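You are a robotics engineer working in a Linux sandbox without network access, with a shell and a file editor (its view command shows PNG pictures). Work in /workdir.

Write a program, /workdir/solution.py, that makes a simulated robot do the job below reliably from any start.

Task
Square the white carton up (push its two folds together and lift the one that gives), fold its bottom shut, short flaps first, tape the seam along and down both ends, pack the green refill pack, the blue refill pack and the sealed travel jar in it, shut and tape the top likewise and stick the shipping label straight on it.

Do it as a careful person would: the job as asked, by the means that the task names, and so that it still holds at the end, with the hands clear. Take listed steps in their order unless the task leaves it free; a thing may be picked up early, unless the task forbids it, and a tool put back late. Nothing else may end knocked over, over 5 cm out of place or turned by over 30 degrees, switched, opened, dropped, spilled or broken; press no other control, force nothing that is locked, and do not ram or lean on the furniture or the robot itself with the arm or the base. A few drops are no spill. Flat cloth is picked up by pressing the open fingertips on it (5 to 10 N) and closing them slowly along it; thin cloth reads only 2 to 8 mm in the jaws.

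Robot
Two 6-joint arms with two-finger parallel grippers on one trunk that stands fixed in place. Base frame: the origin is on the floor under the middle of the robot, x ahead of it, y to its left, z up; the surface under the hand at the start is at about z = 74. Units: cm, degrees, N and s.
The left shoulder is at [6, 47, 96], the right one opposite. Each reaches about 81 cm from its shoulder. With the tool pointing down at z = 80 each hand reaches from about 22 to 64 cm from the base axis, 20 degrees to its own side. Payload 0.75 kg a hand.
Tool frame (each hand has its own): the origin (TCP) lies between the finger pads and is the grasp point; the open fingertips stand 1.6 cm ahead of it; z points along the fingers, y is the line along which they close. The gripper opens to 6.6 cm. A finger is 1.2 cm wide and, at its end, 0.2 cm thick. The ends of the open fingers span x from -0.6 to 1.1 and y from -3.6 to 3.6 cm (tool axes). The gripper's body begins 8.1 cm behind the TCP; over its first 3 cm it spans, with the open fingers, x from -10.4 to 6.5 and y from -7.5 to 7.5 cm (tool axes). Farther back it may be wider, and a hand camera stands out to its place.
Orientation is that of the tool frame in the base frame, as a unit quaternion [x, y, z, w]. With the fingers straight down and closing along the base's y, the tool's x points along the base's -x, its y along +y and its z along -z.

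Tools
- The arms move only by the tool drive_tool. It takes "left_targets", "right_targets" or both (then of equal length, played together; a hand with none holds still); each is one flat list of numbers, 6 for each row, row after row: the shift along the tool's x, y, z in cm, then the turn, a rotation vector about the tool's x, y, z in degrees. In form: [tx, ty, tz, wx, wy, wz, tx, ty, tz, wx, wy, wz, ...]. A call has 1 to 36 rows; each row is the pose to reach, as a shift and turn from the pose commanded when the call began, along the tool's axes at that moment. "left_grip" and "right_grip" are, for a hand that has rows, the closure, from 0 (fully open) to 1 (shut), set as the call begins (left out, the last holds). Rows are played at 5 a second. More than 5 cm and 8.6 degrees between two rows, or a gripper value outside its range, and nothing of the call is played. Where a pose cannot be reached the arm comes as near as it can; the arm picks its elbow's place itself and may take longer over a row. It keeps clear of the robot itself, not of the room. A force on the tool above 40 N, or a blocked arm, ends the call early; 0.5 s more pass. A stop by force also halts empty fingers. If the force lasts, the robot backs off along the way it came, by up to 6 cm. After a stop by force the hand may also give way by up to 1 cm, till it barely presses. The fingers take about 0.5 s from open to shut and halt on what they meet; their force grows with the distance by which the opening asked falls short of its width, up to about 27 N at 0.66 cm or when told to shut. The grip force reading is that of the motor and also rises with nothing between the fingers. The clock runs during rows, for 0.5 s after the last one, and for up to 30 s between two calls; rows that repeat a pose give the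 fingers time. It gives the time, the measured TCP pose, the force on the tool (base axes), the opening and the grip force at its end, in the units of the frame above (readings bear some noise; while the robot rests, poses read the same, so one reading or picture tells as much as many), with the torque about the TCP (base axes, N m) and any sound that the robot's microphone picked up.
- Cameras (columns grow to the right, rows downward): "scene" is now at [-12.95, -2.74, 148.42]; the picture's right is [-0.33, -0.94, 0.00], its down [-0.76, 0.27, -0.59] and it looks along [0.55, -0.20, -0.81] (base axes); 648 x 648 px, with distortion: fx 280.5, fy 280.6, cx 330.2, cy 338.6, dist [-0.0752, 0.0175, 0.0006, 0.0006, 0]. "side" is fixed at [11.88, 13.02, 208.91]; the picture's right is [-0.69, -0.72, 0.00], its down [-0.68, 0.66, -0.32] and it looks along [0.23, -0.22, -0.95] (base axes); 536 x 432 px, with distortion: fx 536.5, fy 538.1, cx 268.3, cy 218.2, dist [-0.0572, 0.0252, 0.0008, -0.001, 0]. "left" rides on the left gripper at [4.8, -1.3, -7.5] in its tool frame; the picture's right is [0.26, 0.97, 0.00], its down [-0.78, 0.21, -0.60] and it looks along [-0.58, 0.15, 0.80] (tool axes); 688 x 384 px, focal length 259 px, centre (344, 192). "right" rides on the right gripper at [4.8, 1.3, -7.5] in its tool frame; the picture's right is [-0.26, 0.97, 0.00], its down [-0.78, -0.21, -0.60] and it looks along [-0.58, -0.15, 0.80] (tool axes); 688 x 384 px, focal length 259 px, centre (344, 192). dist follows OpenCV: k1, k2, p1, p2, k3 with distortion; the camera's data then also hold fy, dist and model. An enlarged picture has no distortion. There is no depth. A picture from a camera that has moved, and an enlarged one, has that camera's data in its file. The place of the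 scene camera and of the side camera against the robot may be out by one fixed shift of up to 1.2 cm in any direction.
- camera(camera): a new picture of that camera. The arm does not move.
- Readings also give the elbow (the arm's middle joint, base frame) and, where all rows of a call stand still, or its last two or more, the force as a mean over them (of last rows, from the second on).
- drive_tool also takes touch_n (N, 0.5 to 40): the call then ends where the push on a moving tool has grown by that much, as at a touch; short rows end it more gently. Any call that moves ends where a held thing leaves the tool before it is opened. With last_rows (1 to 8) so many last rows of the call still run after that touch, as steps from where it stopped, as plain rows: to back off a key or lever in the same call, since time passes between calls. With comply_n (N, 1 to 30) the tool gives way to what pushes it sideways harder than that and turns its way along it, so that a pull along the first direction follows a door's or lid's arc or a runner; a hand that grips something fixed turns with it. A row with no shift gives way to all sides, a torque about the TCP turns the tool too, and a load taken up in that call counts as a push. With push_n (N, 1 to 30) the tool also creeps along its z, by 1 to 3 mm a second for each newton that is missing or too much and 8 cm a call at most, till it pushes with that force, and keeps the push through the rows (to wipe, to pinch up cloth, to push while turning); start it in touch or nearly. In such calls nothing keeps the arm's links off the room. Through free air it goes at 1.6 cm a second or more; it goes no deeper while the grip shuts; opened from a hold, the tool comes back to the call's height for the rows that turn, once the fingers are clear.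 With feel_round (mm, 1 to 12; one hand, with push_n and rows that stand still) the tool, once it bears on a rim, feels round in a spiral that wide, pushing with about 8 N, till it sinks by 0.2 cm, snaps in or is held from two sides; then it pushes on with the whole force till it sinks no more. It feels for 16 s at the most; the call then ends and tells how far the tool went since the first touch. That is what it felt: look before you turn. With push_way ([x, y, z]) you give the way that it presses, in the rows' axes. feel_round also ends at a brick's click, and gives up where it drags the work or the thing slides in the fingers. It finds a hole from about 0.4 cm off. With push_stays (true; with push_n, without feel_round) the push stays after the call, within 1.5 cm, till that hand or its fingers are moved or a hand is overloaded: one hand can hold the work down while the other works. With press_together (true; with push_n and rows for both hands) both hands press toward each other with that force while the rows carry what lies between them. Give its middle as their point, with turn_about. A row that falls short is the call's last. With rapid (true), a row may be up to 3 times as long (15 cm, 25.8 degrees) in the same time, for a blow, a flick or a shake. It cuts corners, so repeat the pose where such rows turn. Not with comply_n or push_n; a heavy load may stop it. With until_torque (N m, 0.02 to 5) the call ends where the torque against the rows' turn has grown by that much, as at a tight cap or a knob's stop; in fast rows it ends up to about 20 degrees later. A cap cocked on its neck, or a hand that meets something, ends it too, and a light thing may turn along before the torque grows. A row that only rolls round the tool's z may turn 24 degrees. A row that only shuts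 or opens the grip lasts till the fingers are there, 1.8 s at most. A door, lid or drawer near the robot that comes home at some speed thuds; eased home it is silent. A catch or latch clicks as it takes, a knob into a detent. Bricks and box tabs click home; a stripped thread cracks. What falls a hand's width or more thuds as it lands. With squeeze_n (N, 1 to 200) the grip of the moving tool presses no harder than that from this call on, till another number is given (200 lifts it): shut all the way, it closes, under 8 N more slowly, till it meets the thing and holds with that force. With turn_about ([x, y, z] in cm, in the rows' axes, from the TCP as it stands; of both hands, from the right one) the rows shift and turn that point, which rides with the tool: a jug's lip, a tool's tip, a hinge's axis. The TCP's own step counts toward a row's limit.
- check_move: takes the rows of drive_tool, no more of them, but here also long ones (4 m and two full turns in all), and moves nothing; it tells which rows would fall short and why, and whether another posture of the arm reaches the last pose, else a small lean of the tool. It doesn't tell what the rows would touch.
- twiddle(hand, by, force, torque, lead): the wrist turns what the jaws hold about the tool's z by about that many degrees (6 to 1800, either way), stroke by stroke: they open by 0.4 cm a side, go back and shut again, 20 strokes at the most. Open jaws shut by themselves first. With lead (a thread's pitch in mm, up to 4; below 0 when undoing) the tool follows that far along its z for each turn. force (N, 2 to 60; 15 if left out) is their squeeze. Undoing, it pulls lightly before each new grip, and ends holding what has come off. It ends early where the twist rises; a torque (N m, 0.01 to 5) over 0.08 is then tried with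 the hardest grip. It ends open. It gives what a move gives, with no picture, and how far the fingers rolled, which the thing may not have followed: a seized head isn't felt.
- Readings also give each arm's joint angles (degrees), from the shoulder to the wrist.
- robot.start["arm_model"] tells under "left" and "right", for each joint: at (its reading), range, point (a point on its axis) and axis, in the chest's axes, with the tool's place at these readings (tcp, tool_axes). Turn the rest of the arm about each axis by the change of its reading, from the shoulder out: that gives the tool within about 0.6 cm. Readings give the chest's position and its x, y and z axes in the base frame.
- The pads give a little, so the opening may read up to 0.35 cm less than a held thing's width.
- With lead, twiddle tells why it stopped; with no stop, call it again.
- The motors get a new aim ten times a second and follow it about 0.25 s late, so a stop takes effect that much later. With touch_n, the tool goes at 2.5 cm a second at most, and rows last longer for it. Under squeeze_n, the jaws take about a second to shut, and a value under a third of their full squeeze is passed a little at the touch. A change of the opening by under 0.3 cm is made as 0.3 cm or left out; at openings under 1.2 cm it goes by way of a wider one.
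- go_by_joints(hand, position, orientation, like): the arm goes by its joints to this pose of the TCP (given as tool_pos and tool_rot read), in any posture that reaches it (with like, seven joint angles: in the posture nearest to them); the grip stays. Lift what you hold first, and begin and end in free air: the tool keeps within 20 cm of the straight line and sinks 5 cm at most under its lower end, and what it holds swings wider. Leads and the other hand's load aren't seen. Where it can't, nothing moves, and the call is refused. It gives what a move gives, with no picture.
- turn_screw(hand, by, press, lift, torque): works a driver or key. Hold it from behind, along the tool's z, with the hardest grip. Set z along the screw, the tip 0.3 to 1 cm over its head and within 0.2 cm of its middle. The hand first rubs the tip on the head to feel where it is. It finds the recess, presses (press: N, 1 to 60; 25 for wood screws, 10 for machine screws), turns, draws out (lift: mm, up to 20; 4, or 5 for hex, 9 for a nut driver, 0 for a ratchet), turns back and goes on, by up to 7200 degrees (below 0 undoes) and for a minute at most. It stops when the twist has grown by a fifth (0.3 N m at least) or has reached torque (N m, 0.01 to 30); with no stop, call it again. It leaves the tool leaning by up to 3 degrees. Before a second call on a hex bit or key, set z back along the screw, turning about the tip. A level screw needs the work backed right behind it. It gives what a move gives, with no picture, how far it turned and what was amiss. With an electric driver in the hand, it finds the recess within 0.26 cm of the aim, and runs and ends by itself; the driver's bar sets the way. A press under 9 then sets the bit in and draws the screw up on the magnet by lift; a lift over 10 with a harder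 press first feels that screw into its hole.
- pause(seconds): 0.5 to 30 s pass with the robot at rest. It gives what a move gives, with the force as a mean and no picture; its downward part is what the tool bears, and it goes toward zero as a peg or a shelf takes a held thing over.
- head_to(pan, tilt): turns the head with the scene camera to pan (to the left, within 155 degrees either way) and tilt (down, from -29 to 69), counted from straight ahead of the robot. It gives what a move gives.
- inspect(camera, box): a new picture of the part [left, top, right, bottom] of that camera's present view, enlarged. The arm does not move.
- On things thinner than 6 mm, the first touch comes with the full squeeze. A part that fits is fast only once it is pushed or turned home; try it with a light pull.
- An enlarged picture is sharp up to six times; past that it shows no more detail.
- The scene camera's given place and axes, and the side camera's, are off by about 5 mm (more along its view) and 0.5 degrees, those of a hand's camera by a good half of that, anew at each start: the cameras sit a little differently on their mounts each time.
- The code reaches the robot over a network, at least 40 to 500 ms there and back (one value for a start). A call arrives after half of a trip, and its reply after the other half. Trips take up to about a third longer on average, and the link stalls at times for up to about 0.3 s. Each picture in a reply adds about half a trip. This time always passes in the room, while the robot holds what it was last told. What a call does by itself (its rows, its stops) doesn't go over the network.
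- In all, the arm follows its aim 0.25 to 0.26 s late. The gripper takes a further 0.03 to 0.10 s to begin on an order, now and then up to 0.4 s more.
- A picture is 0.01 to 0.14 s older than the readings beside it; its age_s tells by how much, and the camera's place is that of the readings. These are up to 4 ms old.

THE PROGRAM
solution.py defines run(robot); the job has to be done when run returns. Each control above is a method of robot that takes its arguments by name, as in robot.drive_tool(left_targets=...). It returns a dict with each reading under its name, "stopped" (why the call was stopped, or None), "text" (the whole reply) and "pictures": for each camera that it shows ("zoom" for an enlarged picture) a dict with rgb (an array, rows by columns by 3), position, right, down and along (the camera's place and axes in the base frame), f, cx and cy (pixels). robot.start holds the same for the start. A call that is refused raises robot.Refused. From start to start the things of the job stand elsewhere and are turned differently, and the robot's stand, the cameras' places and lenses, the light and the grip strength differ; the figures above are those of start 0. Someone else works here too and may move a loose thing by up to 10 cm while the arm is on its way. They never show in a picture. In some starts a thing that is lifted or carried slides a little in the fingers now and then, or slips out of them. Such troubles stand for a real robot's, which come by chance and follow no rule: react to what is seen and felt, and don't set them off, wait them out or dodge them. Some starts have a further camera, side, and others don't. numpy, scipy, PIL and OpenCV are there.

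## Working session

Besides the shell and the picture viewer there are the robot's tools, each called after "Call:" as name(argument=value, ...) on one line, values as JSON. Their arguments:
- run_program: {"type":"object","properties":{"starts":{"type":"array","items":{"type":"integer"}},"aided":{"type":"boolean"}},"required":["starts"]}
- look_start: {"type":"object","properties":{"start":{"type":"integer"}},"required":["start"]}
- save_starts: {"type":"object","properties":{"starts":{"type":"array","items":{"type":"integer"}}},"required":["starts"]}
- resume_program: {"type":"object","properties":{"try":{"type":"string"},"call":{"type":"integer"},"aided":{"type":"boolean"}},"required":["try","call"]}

Start 0 reads:
time: 0.0
left_tool_pos: [34.48, 7.31, 99.95]
left_tool_rot: [0.003, 1.0, 0.006, -0.004]
left_contact_force: [-0.9, 0.9, -0.6]
left_ft_torque: [-0.06, -0.03, 0.01]
left_width: 6.61
left_gripper_force: 0.1
left_joint angles: [54.4, 27.7, 0.0, 62.1, 0.0, 91.2, 54.0]
left_elbow: [17.18, 31.38, 119.8]
right_tool_pos: [35.54, -27.79, 102.65]
right_tool_rot: [-0.002, 1.0, -0.004, -0.005]
right_contact_force: [-0.7, 0.7, 0.2]
right_ft_torque: [0.0, -0.06, 0.04]
right_width: 6.61
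right_gripper_force: 0.2
right_joint angles: [33.1, -0.5, 0.0, 97.0, 0.0, 84.3, 32.9]
right_elbow: [10.79, -43.9, 126.02]
chest position: [-0.01, 0.02, 96.0]
chest axes: [[1.0, 0.0, 0.0], [0.0, 1.0, 0.0], [0.0, 0.0, 1.0]]
head pan, tilt: [-19.5, 54.1]
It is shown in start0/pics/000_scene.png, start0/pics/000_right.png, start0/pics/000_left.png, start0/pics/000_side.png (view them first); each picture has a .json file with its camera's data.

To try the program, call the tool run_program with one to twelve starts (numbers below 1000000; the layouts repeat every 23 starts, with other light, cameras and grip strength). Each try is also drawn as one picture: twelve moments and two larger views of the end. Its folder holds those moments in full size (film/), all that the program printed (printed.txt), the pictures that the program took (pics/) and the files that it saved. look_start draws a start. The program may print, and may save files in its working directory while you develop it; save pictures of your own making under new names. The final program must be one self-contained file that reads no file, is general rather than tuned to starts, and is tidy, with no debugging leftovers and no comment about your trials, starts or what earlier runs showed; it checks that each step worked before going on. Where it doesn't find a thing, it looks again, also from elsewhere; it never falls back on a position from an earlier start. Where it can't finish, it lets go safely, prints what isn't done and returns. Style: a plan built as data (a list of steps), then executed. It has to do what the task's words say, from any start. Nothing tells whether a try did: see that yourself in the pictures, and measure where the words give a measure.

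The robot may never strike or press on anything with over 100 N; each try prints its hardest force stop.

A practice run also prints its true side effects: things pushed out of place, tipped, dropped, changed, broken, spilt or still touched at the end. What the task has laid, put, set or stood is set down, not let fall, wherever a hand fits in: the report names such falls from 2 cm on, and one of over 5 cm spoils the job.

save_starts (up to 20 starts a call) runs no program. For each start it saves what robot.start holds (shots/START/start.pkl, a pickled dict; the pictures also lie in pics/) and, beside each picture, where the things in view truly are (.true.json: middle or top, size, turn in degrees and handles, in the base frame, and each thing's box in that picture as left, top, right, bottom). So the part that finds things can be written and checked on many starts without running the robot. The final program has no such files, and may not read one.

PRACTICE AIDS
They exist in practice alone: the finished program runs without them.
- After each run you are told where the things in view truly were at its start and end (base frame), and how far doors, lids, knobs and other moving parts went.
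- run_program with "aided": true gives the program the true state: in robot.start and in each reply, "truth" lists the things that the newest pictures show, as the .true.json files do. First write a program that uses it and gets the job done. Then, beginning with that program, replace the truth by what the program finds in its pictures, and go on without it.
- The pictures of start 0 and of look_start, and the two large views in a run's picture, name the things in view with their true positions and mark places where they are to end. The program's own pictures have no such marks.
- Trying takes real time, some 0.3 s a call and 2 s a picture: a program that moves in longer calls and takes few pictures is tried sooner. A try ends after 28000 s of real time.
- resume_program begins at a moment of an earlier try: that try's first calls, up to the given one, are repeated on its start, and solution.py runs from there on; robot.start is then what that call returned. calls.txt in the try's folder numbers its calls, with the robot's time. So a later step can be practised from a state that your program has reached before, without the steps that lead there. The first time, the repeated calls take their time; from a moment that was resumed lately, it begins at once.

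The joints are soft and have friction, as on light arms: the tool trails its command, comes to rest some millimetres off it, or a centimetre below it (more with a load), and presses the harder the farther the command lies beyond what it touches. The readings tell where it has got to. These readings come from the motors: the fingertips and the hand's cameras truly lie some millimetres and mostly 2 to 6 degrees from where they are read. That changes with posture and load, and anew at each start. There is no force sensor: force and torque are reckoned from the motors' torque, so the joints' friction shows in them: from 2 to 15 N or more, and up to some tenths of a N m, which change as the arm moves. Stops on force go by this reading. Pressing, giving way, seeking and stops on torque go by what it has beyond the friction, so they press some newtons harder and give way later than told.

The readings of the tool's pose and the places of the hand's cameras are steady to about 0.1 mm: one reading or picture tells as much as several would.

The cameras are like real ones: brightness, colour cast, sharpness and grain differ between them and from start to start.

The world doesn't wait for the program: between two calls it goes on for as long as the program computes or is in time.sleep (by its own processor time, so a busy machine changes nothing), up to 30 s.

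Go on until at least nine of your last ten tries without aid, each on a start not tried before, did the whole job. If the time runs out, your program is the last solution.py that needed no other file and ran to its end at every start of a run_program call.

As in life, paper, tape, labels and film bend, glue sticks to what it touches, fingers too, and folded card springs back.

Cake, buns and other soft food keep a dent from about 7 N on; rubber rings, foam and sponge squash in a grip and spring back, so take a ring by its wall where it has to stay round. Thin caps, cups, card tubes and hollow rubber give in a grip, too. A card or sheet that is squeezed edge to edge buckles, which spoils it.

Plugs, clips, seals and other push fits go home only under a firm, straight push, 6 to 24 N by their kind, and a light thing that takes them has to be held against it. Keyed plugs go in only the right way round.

```bash
cd /workdir; ls -laR . | head -50; cat start0/pics/*.json; nproc; free -g; python3 -V
```

```text
.:
total 16
drwxr-xr-x  4 agent agent 4096 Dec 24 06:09 .
drwxr-xr-x 22 root  root  4096 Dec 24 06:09 ..
drwxr-xr-x  2 agent agent 4096 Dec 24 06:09 pics
drwxr-xr-x  3 agent agent 4096 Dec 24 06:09 start0

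./pics:
total 8
drwxr-xr-x 2 agent agent 4096 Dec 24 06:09 .
drwxr-xr-x 4 agent agent 4096 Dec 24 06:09 ..

./start0:
total 12
drwxr-xr-x 3 agent agent 4096 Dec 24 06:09 .
drwxr-xr-x 4 agent agent 4096 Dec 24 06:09 ..
drwxr-xr-x 2 agent agent 4096 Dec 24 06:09 pics

./start0/pics:
total 1652
drwxr-xr-x 2 agent agent   4096 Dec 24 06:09 .
drwxr-xr-x 3 agent agent   4096 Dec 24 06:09 ..
-rw-r--r-- 1 agent agent    193 Jan  1  1970 000_left.json
-rw-r--r-- 1 agent agent 358473 Jan  1  1970 000_left.png
-rw-r--r-- 1 agent agent    197 Jan  1  1970 000_right.json
-rw-r--r-- 1 agent agent 339762 Jan  1  1970 000_right.png
-rw-r--r-- 1 agent agent    276 Jan  1  1970 000_scene.json
-rw-r--r-- 1 agent agent 653187 Jan  1  1970 000_scene.png
-rw-r--r-- 1 agent agent    274 Jan  1  1970 000_side.json
-rw-r--r-- 1 agent agent 308339 Jan  1  1970 000_side.png
{"position": [29.68, 5.89, 107.42], "right": [-0.2513, 0.9679, 0.0144], "down": [0.7823, 0.1943, 0.5919], "along": [0.57, 0.1599, -0.8059], "f": 259.4, "cx": 344.0, "cy": 192.0, "age_s": 0.054}{"position": [30.85, -26.64, 110.2], "right": [0.2533, 0.9674, -0.0111], "down": [0.7825, -0.198, 0.5904], "along": [0.5688, -0.1583, -0.8071], "f": 259.4, "cx": 344.0, "cy": 192.0, "age_s": 0.034}{"position": [-12.95, -2.74, 148.42], "right": [-0.3331, -0.9429, 0.0], "down": [-0.7635, 0.2697, -0.5868], "along": [0.5533, -0.1955, -0.8097], "f": 280.5, "cx": 330.2, "cy": 338.6, "fy": 280.6, "dist": [-0.0752, 0.0175, 0.0006, 0.0006, 0], "model": "radial", "age_s": 0.038}{"position": [11.88, 13.02, 208.91], "right": [-0.6935, -0.7205, 0.0], "down": [-0.682, 0.6564, -0.3224], "along": [0.2323, -0.2235, -0.9466], "f": 536.5, "cx": 268.3, "cy": 218.2, "fy": 538.1, "dist": [-0.0572, 0.0252, 0.0008, -0.001, 0], "model": "radial", "age_s": 0.074}2
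               total        used        free      shared  buff/cache   available
Mem:               3           0           3           0           0           3
Swap:              0           0           0
Python 3.13.15
```

View /workdir/start0/pics/000_scene.png

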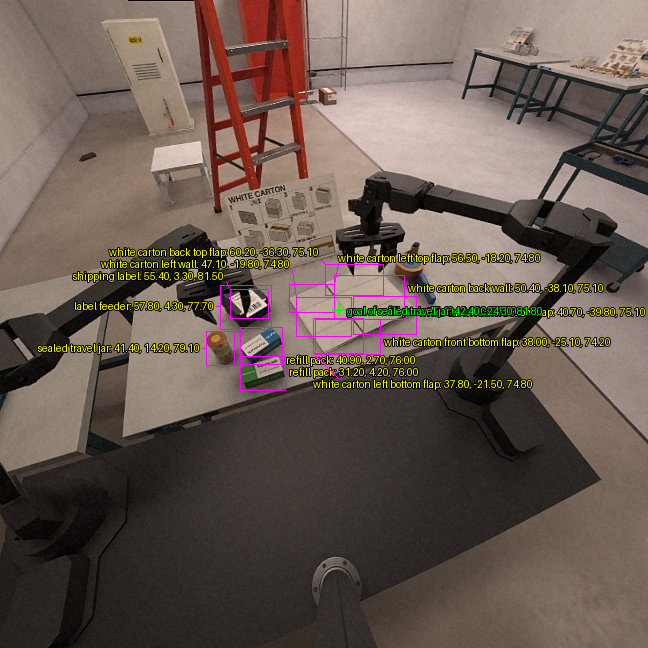

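View /workdir/start0/pics/000_right.png

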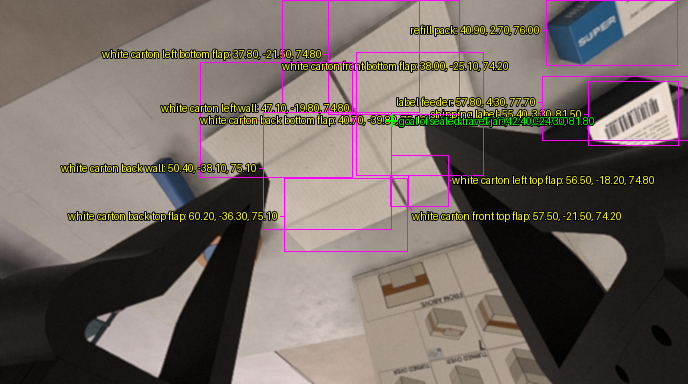

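View /workdir/start0/pics/000_left.png

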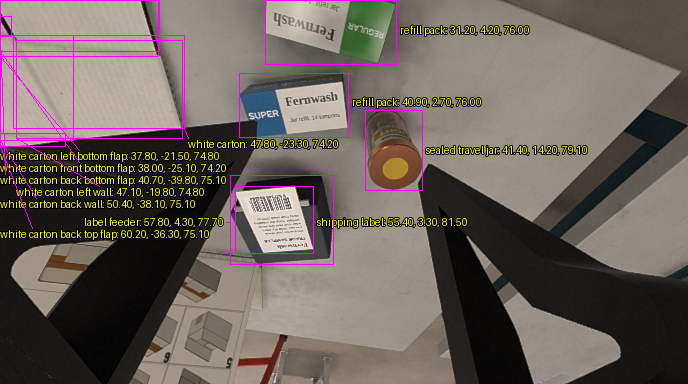

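View /workdir/start0/pics/000_side.png

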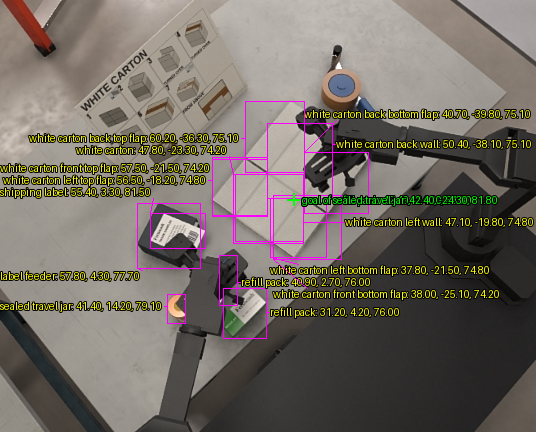

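Call:
save_starts(starts=[0,1,2,3,4,5,6,7,8,9,10,11])

```text
shots/0: start.pkl, pics/000_scene.true.json, pics/000_right.true.json, pics/000_left.true.json, pics/000_side.true.json
shots/1: start.pkl, pics/000_scene.true.json, pics/000_right.true.json, pics/000_left.true.json, pics/000_side.true.json
shots/2: start.pkl, pics/000_scene.true.json, pics/000_right.true.json, pics/000_left.true.json, pics/000_side.true.json
shots/3: start.pkl, pics/000_scene.true.json, pics/000_right.true.json, pics/000_left.true.json, pics/000_side.true.json
shots/4: start.pkl, pics/000_scene.true.json, pics/000_right.true.json, pics/000_left.true.json, pics/000_side.true.json
shots/5: start.pkl, pics/000_scene.true.json, pics/000_right.true.json, pics/000_left.true.json, pics/000_side.true.json
shots/6: start.pkl, pics/000_scene.true.json, pics/000_right.true.json, pics/000_left.true.json, pics/000_side.true.json
shots/7: start.pkl, pics/000_scene.true.json, pics/000_right.true.json, pics/000_left.true.json, pics/000_side.true.json
shots/8: start.pkl, pics/000_scene.true.json, pics/000_right.true.json, pics/000_left.true.json, pics/000_side.true.json
shots/9: start.pkl, pics/000_scene.true.json, pics/000_right.true.json, pics/000_left.true.json, pics/000_side.true.json
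shots/10: start.pkl, pics/000_scene.true.json, pics/000_right.true.json, pics/000_left.true.json, pics/000_side.true.json
shots/11: start.pkl, pics/000_scene.true.json, pics/000_right.true.json, pics/000_left.true.json, pics/000_side.true.json
```

```bash
cd /workdir; ls shots/0 shots/0/pics; for c in scene side left right; do echo $c; cat shots/0/pics/000_$c.true.json; echo; done; python3 -c "
import pickle
d=pickle.load(open('shots/0/start.pkl','rb'))
for k,v in d.items():
    if k=='pictures':
        for c,p in v.items(): print(c,{a:(b.shape if a=='rgb' else b) for a,b in p.items()})
    else: print(k,v)
"
```

```text
shots/0:
pics
start.pkl

shots/0/pics:
000_left.json
000_left.png
000_left.true.json
000_right.json
000_right.png
000_right.true.json
000_scene.json
000_scene.png
000_scene.true.json
000_side.json
000_side.png
000_side.true.json
scene
{"time_s": 0.0, "things": [{"name": "white carton", "centre": [47.8, -23.3, 74.2], "size": [22.0, 12.1, 0.4], "yaw": -80.0, "tilt": 0, "foot_top_z": [74.0, 74.3]}, {"name": "refill pack", "centre": [31.2, 4.2, 76.0], "size": [11.5, 5.2, 4.0], "yaw": -88.0, "tilt": 0, "foot_top_z": [74.0, 78.0], "box": [240, 356, 285, 390]}, {"name": "white carton inside", "top": [42.4, -24.3, 81.8], "size": [20.8, 13.8], "yaw": -80.0}, {"name": "refill pack", "centre": [40.9, 2.7, 76.0], "size": [11.5, 5.2, 4.0], "yaw": 113.0, "tilt": 0, "foot_top_z": [74.0, 78.0], "box": [240, 327, 282, 364]}, {"name": "sealed travel jar", "centre": [41.4, 14.2, 79.1], "size": [5.6, 5.6, 10.2], "yaw": -78.0, "tilt": 0, "foot_top_z": [74.0, 84.2], "box": [206, 331, 234, 365]}, {"name": "shipping label", "centre": [55.4, 3.3, 81.5], "size": [7.6, 11.4, 0.0], "yaw": -67.0, "tilt": 0, "foot_top_z": [81.4, 81.6], "box": [230, 289, 268, 318]}, {"name": "white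 carton left bottom flap", "centre": [37.8, -21.5, 74.8], "handles": [[35.3, -24.4, 74.9]], "moves": "turns", "axis": [0.18, -0.98, 0.03], "pivot": [41.6, -20.9, 74.8], "now": 0.0, "shut_open": [90.0, 0.0], "box": [313, 318, 363, 353]}, {"name": "white carton front bottom flap", "centre": [38.0, -25.1, 74.2], "handles": [[34.5, -22.1, 74.2]], "moves": "turns", "axis": [-0.18, 0.98, 0.0], "pivot": [41.8, -24.4, 74.2], "now": 0.0, "shut_open": [90.0, 0.0], "box": [315, 319, 380, 354]}, {"name": "white carton back bottom flap", "centre": [40.7, -39.8, 75.1], "handles": [[38.4, -43.8, 75.1]], "moves": "turns", "axis": [0.18, -0.98, 0.0], "pivot": [44.5, -39.1, 75.1], "now": 0.0, "shut_open": [90.0, 0.0], "box": [353, 296, 416, 334]}, {"name": "white carton left wall", "centre": [47.1, -19.8, 74.8], "moves": "turns", "axis": [-0.98, -0.18, 0.0], "pivot": [48.5, -27.2, 74.9], "now": 2.0, "shut_open": [90.0, 0.0], "box": [296, 297, 351, 336]}, {"name": "label feeder", "centre": [57.8, 4.3, 77.7], "size": [12.0, 11.8, 7.5], "yaw": -67.0, "tilt": 0, "foot_top_z": [74.0, 81.5], "box": [220, 285, 271, 329]}, {"name": "white carton back wall", "centre": [50.4, -38.1, 75.1], "moves": "turns", "axis": [-0.98, -0.18, 0.0], "pivot": [52.4, -48.9, 74.9], "now": 178.0, "shut_open": [90.0, 0.0], "box": [334, 275, 404, 319]}, {"name": "white carton left top flap", "centre": [56.5, -18.2, 74.8], "handles": [[59.4, -17.6, 74.8]], "moves": "turns", "axis": [-0.18, 0.98, -0.03], "pivot": [52.7, -18.8, 74.8], "now": 0.0, "shut_open": [90.0, 0.0], "box": [289, 284, 334, 312]}, {"name": "white carton front top flap", "centre": [57.5, -21.5, 74.2], "handles": [[60.4, -21.0, 74.2]], "moves": "turns", "axis": [0.18, -0.98, 0.0], "pivot": [53.7, -22.2, 74.2], "now": 0.0, "shut_open": [90.0, 0.0]}, {"name":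 "white carton back top flap", "centre": [60.2, -36.3, 75.1], "handles": [[63.1, -35.8, 75.1]], "moves": "turns", "axis": [-0.18, 0.98, 0.0], "pivot": [56.4, -37.0, 75.1], "now": 0.0, "shut_open": [90.0, 0.0], "box": [325, 264, 383, 295]}]}
side
{"time_s": 0.0, "things": [{"name": "white carton", "centre": [47.8, -23.3, 74.2], "size": [22.0, 12.1, 0.4], "yaw": -80.0, "tilt": 0, "foot_top_z": [74.0, 74.3], "box": [233, 174, 303, 243]}, {"name": "refill pack", "centre": [31.2, 4.2, 76.0], "size": [11.5, 5.2, 4.0], "yaw": -88.0, "tilt": 0, "foot_top_z": [74.0, 78.0], "box": [223, 288, 266, 338]}, {"name": "white carton inside", "top": [42.4, -24.3, 81.8], "size": [20.8, 13.8], "yaw": -80.0}, {"name": "refill pack", "centre": [40.9, 2.7, 76.0], "size": [11.5, 5.2, 4.0], "yaw": 113.0, "tilt": 0, "foot_top_z": [74.0, 78.0], "box": [219, 255, 237, 305]}, {"name": "sealed travel jar", "centre": [41.4, 14.2, 79.1], "size": [5.6, 5.6, 10.2], "yaw": -78.0, "tilt": 0, "foot_top_z": [74.0, 84.2], "box": [167, 294, 185, 323]}, {"name": "shipping label", "centre": [55.4, 3.3, 81.5], "size": [7.6, 11.4, 0.0], "yaw": -67.0, "tilt": 0, "foot_top_z": [81.4, 81.6], "box": [150, 213, 205, 248]}, {"name": "white carton left bottom flap", "centre": [37.8, -21.5, 74.8], "handles": [[35.3, -24.4, 74.9]], "moves": "turns", "axis": [0.18, -0.98, 0.03], "pivot": [41.6, -20.9, 74.8], "now": 0.0, "shut_open": [90.0, 0.0], "box": [270, 198, 326, 257]}, {"name": "white carton front bottom flap", "centre": [38.0, -25.1, 74.2], "handles": [[34.5, -22.1, 74.2]], "moves": "turns", "axis": [-0.18, 0.98, 0.0], "pivot": [41.8, -24.4, 74.2], "now": 0.0, "shut_open": [90.0, 0.0], "box": [273, 195, 341, 259]}, {"name": "white carton back bottom flap", "centre": [40.7, -39.8, 75.1], "handles": [[38.4, -43.8, 75.1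]], "moves": "turns", "axis": [0.18, -0.98, 0.0], "pivot": [44.5, -39.1, 75.1], "now": 0.0, "shut_open": [90.0, 0.0], "box": [304, 152, 368, 213]}, {"name": "white carton left wall", "centre": [47.1, -19.8, 74.8], "moves": "turns", "axis": [-0.98, -0.18, 0.0], "pivot": [48.5, -27.2, 74.9], "now": 2.0, "shut_open": [90.0, 0.0], "box": [235, 174, 303, 241]}, {"name": "label feeder", "centre": [57.8, 4.3, 77.7], "size": [12.0, 11.8, 7.5], "yaw": -67.0, "tilt": 0, "foot_top_z": [74.0, 81.5], "box": [137, 203, 200, 268]}, {"name": "white carton back wall", "centre": [50.4, -38.1, 75.1], "moves": "turns", "axis": [-0.98, -0.18, 0.0], "pivot": [52.4, -48.9, 74.9], "now": 178.0, "shut_open": [90.0, 0.0], "box": [267, 123, 332, 198]}, {"name": "white carton left top flap", "centre": [56.5, -18.2, 74.8], "handles": [[59.4, -17.6, 74.8]], "moves": "turns", "axis": [-0.18, 0.98, -0.03], "pivot": [52.7, -18.8, 74.8], "now": 0.0, "shut_open": [90.0, 0.0], "box": [212, 159, 267, 216]}, {"name": "white carton front top flap", "centre": [57.5, -21.5, 74.2], "handles": [[60.4, -21.0, 74.2]], "moves": "turns", "axis": [0.18, -0.98, 0.0], "pivot": [53.7, -22.2, 74.2], "now": 0.0, "shut_open": [90.0, 0.0], "box": [212, 157, 267, 215]}, {"name": "white carton back top flap", "centre": [60.2, -36.3, 75.1], "handles": [[63.1, -35.8, 75.1]], "moves": "turns", "axis": [-0.18, 0.98, 0.0], "pivot": [56.4, -37.0, 75.1], "now": 0.0, "shut_open": [90.0, 0.0], "box": [245, 101, 304, 172]}]}
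left
{"time_s": 0.0, "things": [{"name": "white carton", "centre": [47.8, -23.3, 74.2], "size": [22.0, 12.1, 0.4], "yaw": -80.0, "tilt": 0, "foot_top_z": [74.0, 74.3], "box": [13, 35, 184, 128]}, {"name": "refill pack", "centre": [31.2, 4.2, 76.0], "size": [11.5, 5.2, 4.0], "yaw": -88.0, "tilt": 0, "foot_top_z": [74.0, 78.0], "box": [265, 0, 396, 64]}, {"name": "white carton inside", "top": [42.4, -24.3, 81.8], "size": [20.8, 13.8], "yaw": -80.0}, {"name": "refill pack", "centre": [40.9, 2.7, 76.0], "size": [11.5, 5.2, 4.0], "yaw": 113.0, "tilt": 0, "foot_top_z": [74.0, 78.0], "box": [239, 73, 348, 137]}, {"name": "sealed travel jar", "centre": [41.4, 14.2, 79.1], "size": [5.6, 5.6, 10.2], "yaw": -78.0, "tilt": 0, "foot_top_z": [74.0, 84.2], "box": [365, 110, 422, 190]}, {"name": "shipping label", "centre": [55.4, 3.3, 81.5], "size": [7.6, 11.4, 0.0], "yaw": -67.0, "tilt": 0, "foot_top_z": [81.4, 81.6], "box": [235, 186, 313, 253]}, {"name": "white carton left bottom flap", "centre": [37.8, -21.5, 74.8], "handles": [[35.3, -24.4, 74.9]], "moves": "turns", "axis": [0.18, -0.98, 0.03], "pivot": [41.6, -20.9, 74.8], "now": 0.0, "shut_open": [90.0, 0.0], "box": [0, 0, 158, 56]}, {"name": "white carton front bottom flap", "centre": [38.0, -25.1, 74.2], "handles": [[34.5, -22.1, 74.2]], "moves": "turns", "axis": [-0.18, 0.98, 0.0], "pivot": [41.8, -24.4, 74.2], "now": 0.0, "shut_open": [90.0, 0.0], "box": [0, 0, 159, 51]}, {"name": "white carton back bottom flap", "centre": [40.7, -39.8, 75.1], "handles": [[38.4, -43.8, 75.1]], "moves": "turns", "axis": [0.18, -0.98, 0.0], "pivot": [44.5, -39.1, 75.1], "now": 0.0, "shut_open": [90.0, 0.0], "box": [0, 16, 11, 36]}, {"name": "white carton left wall", "centre": [47.1, -19.8, 74.8], "moves": "turns", "axis": [-0.98, -0.18, 0.0], "pivot":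 [48.5, -27.2, 74.9], "now": 2.0, "shut_open": [90.0, 0.0], "box": [16, 40, 182, 138]}, {"name": "label feeder", "centre": [57.8, 4.3, 77.7], "size": [12.0, 11.8, 7.5], "yaw": -67.0, "tilt": 0, "foot_top_z": [74.0, 81.5], "box": [230, 175, 333, 264]}, {"name": "white carton back wall", "centre": [50.4, -38.1, 75.1], "moves": "turns", "axis": [-0.98, -0.18, 0.0], "pivot": [52.4, -48.9, 74.9], "now": 178.0, "shut_open": [90.0, 0.0], "box": [0, 35, 73, 140]}, {"name": "white carton left top flap", "centre": [56.5, -18.2, 74.8], "handles": [[59.4, -17.6, 74.8]], "moves": "turns", "axis": [-0.18, 0.98, -0.03], "pivot": [52.7, -18.8, 74.8], "now": 0.0, "shut_open": [90.0, 0.0]}, {"name": "white carton front top flap", "centre": [57.5, -21.5, 74.2], "handles": [[60.4, -21.0, 74.2]], "moves": "turns", "axis": [0.18, -0.98, 0.0], "pivot": [53.7, -22.2, 74.2], "now": 0.0, "shut_open": [90.0, 0.0]}, {"name": "white carton back top flap", "centre": [60.2, -36.3, 75.1], "handles": [[63.1, -35.8, 75.1]], "moves": "turns", "axis": [-0.18, 0.98, 0.0], "pivot": [56.4, -37.0, 75.1], "now": 0.0, "shut_open": [90.0, 0.0], "box": [0, 133, 65, 146]}]}
right
{"time_s": 0.0, "things": [{"name": "white carton", "centre": [47.8, -23.3, 74.2], "size": [22.0, 12.1, 0.4], "yaw": -80.0, "tilt": 0, "foot_top_z": [74.0, 74.3]}, {"name": "refill pack", "centre": [31.2, 4.2, 76.0], "size": [11.5, 5.2, 4.0], "yaw": -88.0, "tilt": 0, "foot_top_z": [74.0, 78.0]}, {"name": "white carton inside", "top": [42.4, -24.3, 81.8], "size": [20.8, 13.8], "yaw": -80.0}, {"name": "refill pack", "centre": [40.9, 2.7, 76.0], "size": [11.5, 5.2, 4.0], "yaw": 113.0, "tilt": 0, "foot_top_z": [74.0, 78.0], "box": [546, 0, 677, 65]}, {"name": "sealed travel jar", "centre": [41.4, 14.2, 79.1], "size": [5.6, 5.6, 10.2], "yaw": -78.0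, "tilt": 0, "foot_top_z": [74.0, 84.2]}, {"name": "shipping label", "centre": [55.4, 3.3, 81.5], "size": [7.6, 11.4, 0.0], "yaw": -67.0, "tilt": 0, "foot_top_z": [81.4, 81.6], "box": [588, 81, 678, 145]}, {"name": "white carton left bottom flap", "centre": [37.8, -21.5, 74.8], "handles": [[35.3, -24.4, 74.9]], "moves": "turns", "axis": [0.18, -0.98, 0.03], "pivot": [41.6, -20.9, 74.8], "now": 0.0, "shut_open": [90.0, 0.0], "box": [328, 0, 459, 114]}, {"name": "white carton front bottom flap", "centre": [38.0, -25.1, 74.2], "handles": [[34.5, -22.1, 74.2]], "moves": "turns", "axis": [-0.18, 0.98, 0.0], "pivot": [41.8, -24.4, 74.2], "now": 0.0, "shut_open": [90.0, 0.0], "box": [282, 0, 419, 112]}, {"name": "white carton back bottom flap", "centre": [40.7, -39.8, 75.1], "handles": [[38.4, -43.8, 75.1]], "moves": "turns", "axis": [0.18, -0.98, 0.0], "pivot": [44.5, -39.1, 75.1], "now": 0.0, "shut_open": [90.0, 0.0], "box": [200, 62, 352, 177]}, {"name": "white carton left wall", "centre": [47.1, -19.8, 74.8], "moves": "turns", "axis": [-0.98, -0.18, 0.0], "pivot": [48.5, -27.2, 74.9], "now": 2.0, "shut_open": [90.0, 0.0], "box": [356, 52, 483, 175]}, {"name": "label feeder", "centre": [57.8, 4.3, 77.7], "size": [12.0, 11.8, 7.5], "yaw": -67.0, "tilt": 0, "foot_top_z": [74.0, 81.5], "box": [542, 76, 688, 140]}, {"name": "white carton back wall", "centre": [50.4, -38.1, 75.1], "moves": "turns", "axis": [-0.98, -0.18, 0.0], "pivot": [52.4, -48.9, 74.9], "now": 178.0, "shut_open": [90.0, 0.0], "box": [263, 112, 391, 229]}, {"name": "white carton left top flap", "centre": [56.5, -18.2, 74.8], "handles": [[59.4, -17.6, 74.8]], "moves": "turns", "axis": [-0.18, 0.98, -0.03], "pivot": [52.7, -18.8, 74.8], "now": 0.0, "shut_open": [90.0, 0.0], "box": [391, 155, 448, 206]}, {"name":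 "white carton front top flap", "centre": [57.5, -21.5, 74.2], "handles": [[60.4, -21.0, 74.2]], "moves": "turns", "axis": [0.18, -0.98, 0.0], "pivot": [53.7, -22.2, 74.2], "now": 0.0, "shut_open": [90.0, 0.0], "box": [390, 175, 408, 206]}, {"name": "white carton back top flap", "centre": [60.2, -36.3, 75.1], "handles": [[63.1, -35.8, 75.1]], "moves": "turns", "axis": [-0.18, 0.98, 0.0], "pivot": [56.4, -37.0, 75.1], "now": 0.0, "shut_open": [90.0, 0.0], "box": [284, 178, 407, 251]}]}
stopped None
text time: 0.0
left_tool_pos: [34.48, 7.31, 99.95]
left_tool_rot: [0.003, 1.0, 0.006, -0.004]
left_contact_force: [-0.9, 0.9, -0.6]
left_ft_torque: [-0.06, -0.03, 0.01]
left_width: 6.61
left_gripper_force: 0.1
left_joint angles: [54.4, 27.7, 0.0, 62.1, 0.0, 91.2, 54.0]
left_elbow: [17.18, 31.38, 119.8]
right_tool_pos: [35.54, -27.79, 102.65]
right_tool_rot: [-0.002, 1.0, -0.004, -0.005]
right_contact_force: [-0.7, 0.7, 0.2]
right_ft_torque: [0.0, -0.06, 0.04]
right_width: 6.61
right_gripper_force: 0.2
right_joint angles: [33.1, -0.5, 0.0, 97.0, 0.0, 84.3, 32.9]
right_elbow: [10.79, -43.9, 126.02]
chest position: [-0.01, 0.02, 96.0]
chest axes: [[1.0, 0.0, 0.0], [0.0, 1.0, 0.0], [0.0, 0.0, 1.0]]
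head pan, tilt: [-19.5, 54.1]
time 0.0
left_tool_pos [34.48, 7.31, 99.95]
left_tool_rot [0.003, 1.0, 0.006, -0.004]
left_contact_force [-0.9, 0.9, -0.6]
left_ft_torque [-0.06, -0.03, 0.01]
left_width 6.61
left_gripper_force 0.1
left_joint angles [54.4, 27.7, 0.0, 62.1, 0.0, 91.2, 54.0]
left_elbow [17.18, 31.38, 119.8]
right_tool_pos [35.54, -27.79, 102.65]
right_tool_rot [-0.002, 1.0, -0.004, -0.005]
right_contact_force [-0.7, 0.7, 0.2]
right_ft_torque [0.0, -0.06, 0.04]
right_width 6.61
right_gripper_force 0.2
right_joint angles [33.1, -0.5, 0.0, 97.0, 0.0, 84.3, 32.9]
right_elbow [10.79, -43.9, 126.02]
chest position [-0.01, 0.02, 96.0]
chest axes [[1.0, 0.0, 0.0], [0.0, 1.0, 0.0], [0.0, 0.0, 1.0]]
head pan, tilt [-19.5, 54.1]
scene {'position': array([-12.95,  -2.74, 148.42]), 'right': array([-0.3331, -0.9429,  0.    ]), 'down': array([-0.7635,  0.2697, -0.5868]), 'along': array([ 0.5533, -0.1955, -0.8097]), 'f': 280.5, 'cx': 330.2, 'cy': 338.6, 'fy': 280.6, 'dist': array([-0.0752,  0.0175,  0.0006,  0.0006,  0.    ]), 'model': 'radial', 'age_s': 0.038, 'rgb': (648, 648, 3)}
right {'position': array([ 30.85, -26.64, 110.2 ]), 'right': array([ 0.2533,  0.9674, -0.0111]), 'down': array([ 0.7825, -0.198 ,  0.5904]), 'along': array([ 0.5688, -0.1583, -0.8071]), 'f': 259.4, 'cx': 344.0, 'cy': 192.0, 'age_s': 0.034, 'rgb': (384, 688, 3)}
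left {'position': array([ 29.68,   5.89, 107.42]), 'right': array([-0.2513,  0.9679,  0.0144]), 'down': array([0.7823, 0.1943, 0.5919]), 'along': array([ 0.57  ,  0.1599, -0.8059]), 'f': 259.4, 'cx': 344.0, 'cy': 192.0, 'age_s': 0.054, 'rgb': (384, 688, 3)}
side {'position': array([ 11.88,  13.02, 208.91]), 'right': array([-0.6935, -0.7205,  0.    ]), 'down': array([-0.682 ,  0.6564, -0.3224]), 'along': array([ 0.2323, -0.2235, -0.9466]), 'f': 536.5, 'cx': 268.3, 'cy': 218.2, 'fy': 538.1, 'dist': array([-0.0572,  0.0252,  0.0008, -0.001 ,  0.    ]), 'model': 'radial', 'age_s': 0.074, 'rgb': (432, 536, 3)}
arm_model {'left': {'at': [54.35, 27.66, 0.0, 62.13, 0.05, 91.16, 54.02], 'range': [[-175.0, 175.0], [-104.0, 70.0], [0.0, 0.0], [2.0, 178.0], [-175.0, 175.0], [-105.0, 126.0], [-175.0, 175.0]], 'point': [[6.0, 47.0, -4.81], [6.0, 47.0, 0.0], [6.0, 47.0, 0.0], [17.19, 31.4, 23.81], [28.85, 15.14, 23.88], [34.68, 7.02, 23.91], [34.57, 7.16, 13.44]], 'axis': [[0.0, 0.0, -1.0], [0.8126, 0.5828, 0.0], [0.0, 0.0, 0.0], [0.8126, 0.5828, 0.0], [-0.5828, 0.8126, -0.0036], [0.8126, 0.5828, -0.0008], [0.0103, -0.013, 0.9999]], 'slides': [False, False, False, False, False, False, False], 'tcp': [34.48, 7.28, 3.94], 'tool_axes': [[-0.9999, 0.005, 0.0096], [0.0051, 0.9999, 0.013], [-0.0095, 0.013, -0.9999]]}, 'right': {'at': [33.08, -0.48, 0.0, 97.01, -0.03, 84.26, 32.88], 'range': [[-175.0, 175.0], [-104.0, 70.0], [0.0, 0.0], [2.0, 178.0], [-175.0, 175.0], [-105.0, 126.0], [-175.0, 175.0]], 'point': [[6.0, -47.0, -4.8], [6.0, -47.0, 0.0], [6.0, -47.0, 0.0], [10.78, -43.89, 30.05], [27.43, -33.04, 27.77], [35.75, -27.62, 26.64], [35.63, -27.7, 16.16]], 'axis': [[0.0, 0.0, 1.0], [-0.5459, 0.8379, 0.0], [0.0, 0.0, 0.0], [-0.5459, 0.8379, 0.0], [0.8324, 0.5423, -0.1137], [-0.5459, 0.8378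, -0.0006], [-0.0113, -0.0081, -0.9999]], 'slides': [False, False, False, False, False, False, False], 'tcp': [35.53, -27.78, 6.67], 'tool_axes': [[-0.9999, -0.0028, 0.0105], [-0.0029, 1.0, -0.008], [-0.0105, -0.0081, -0.9999]]}}
```

Call:
save_starts(starts=[12,13,14,15,16,17,18,19,20,21,22])

```text
shots/12: start.pkl, pics/000_scene.true.json, pics/000_right.true.json, pics/000_left.true.json, pics/000_side.true.json
shots/13: start.pkl, pics/000_scene.true.json, pics/000_right.true.json, pics/000_left.true.json, pics/000_side.true.json
shots/14: start.pkl, pics/000_scene.true.json, pics/000_right.true.json, pics/000_left.true.json, pics/000_side.true.json
shots/15: start.pkl, pics/000_scene.true.json, pics/000_right.true.json, pics/000_left.true.json, pics/000_side.true.json
shots/16: start.pkl, pics/000_scene.true.json, pics/000_right.true.json, pics/000_left.true.json, pics/000_side.true.json
shots/17: start.pkl, pics/000_scene.true.json, pics/000_right.true.json, pics/000_left.true.json, pics/000_side.true.json
shots/18: start.pkl, pics/000_scene.true.json, pics/000_right.true.json, pics/000_left.true.json, pics/000_side.true.json
shots/19: start.pkl, pics/000_scene.true.json, pics/000_right.true.json, pics/000_left.true.json, pics/000_side.true.json
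shots/20: start.pkl, pics/000_scene.true.json, pics/000_right.true.json, pics/000_left.true.json, pics/000_side.true.json
shots/21: start.pkl, pics/000_scene.true.json, pics/000_right.true.json, pics/000_left.true.json, pics/000_side.true.json
shots/22: start.pkl, pics/000_scene.true.json, pics/000_right.true.json, pics/000_left.true.json, pics/000_side.true.json
```

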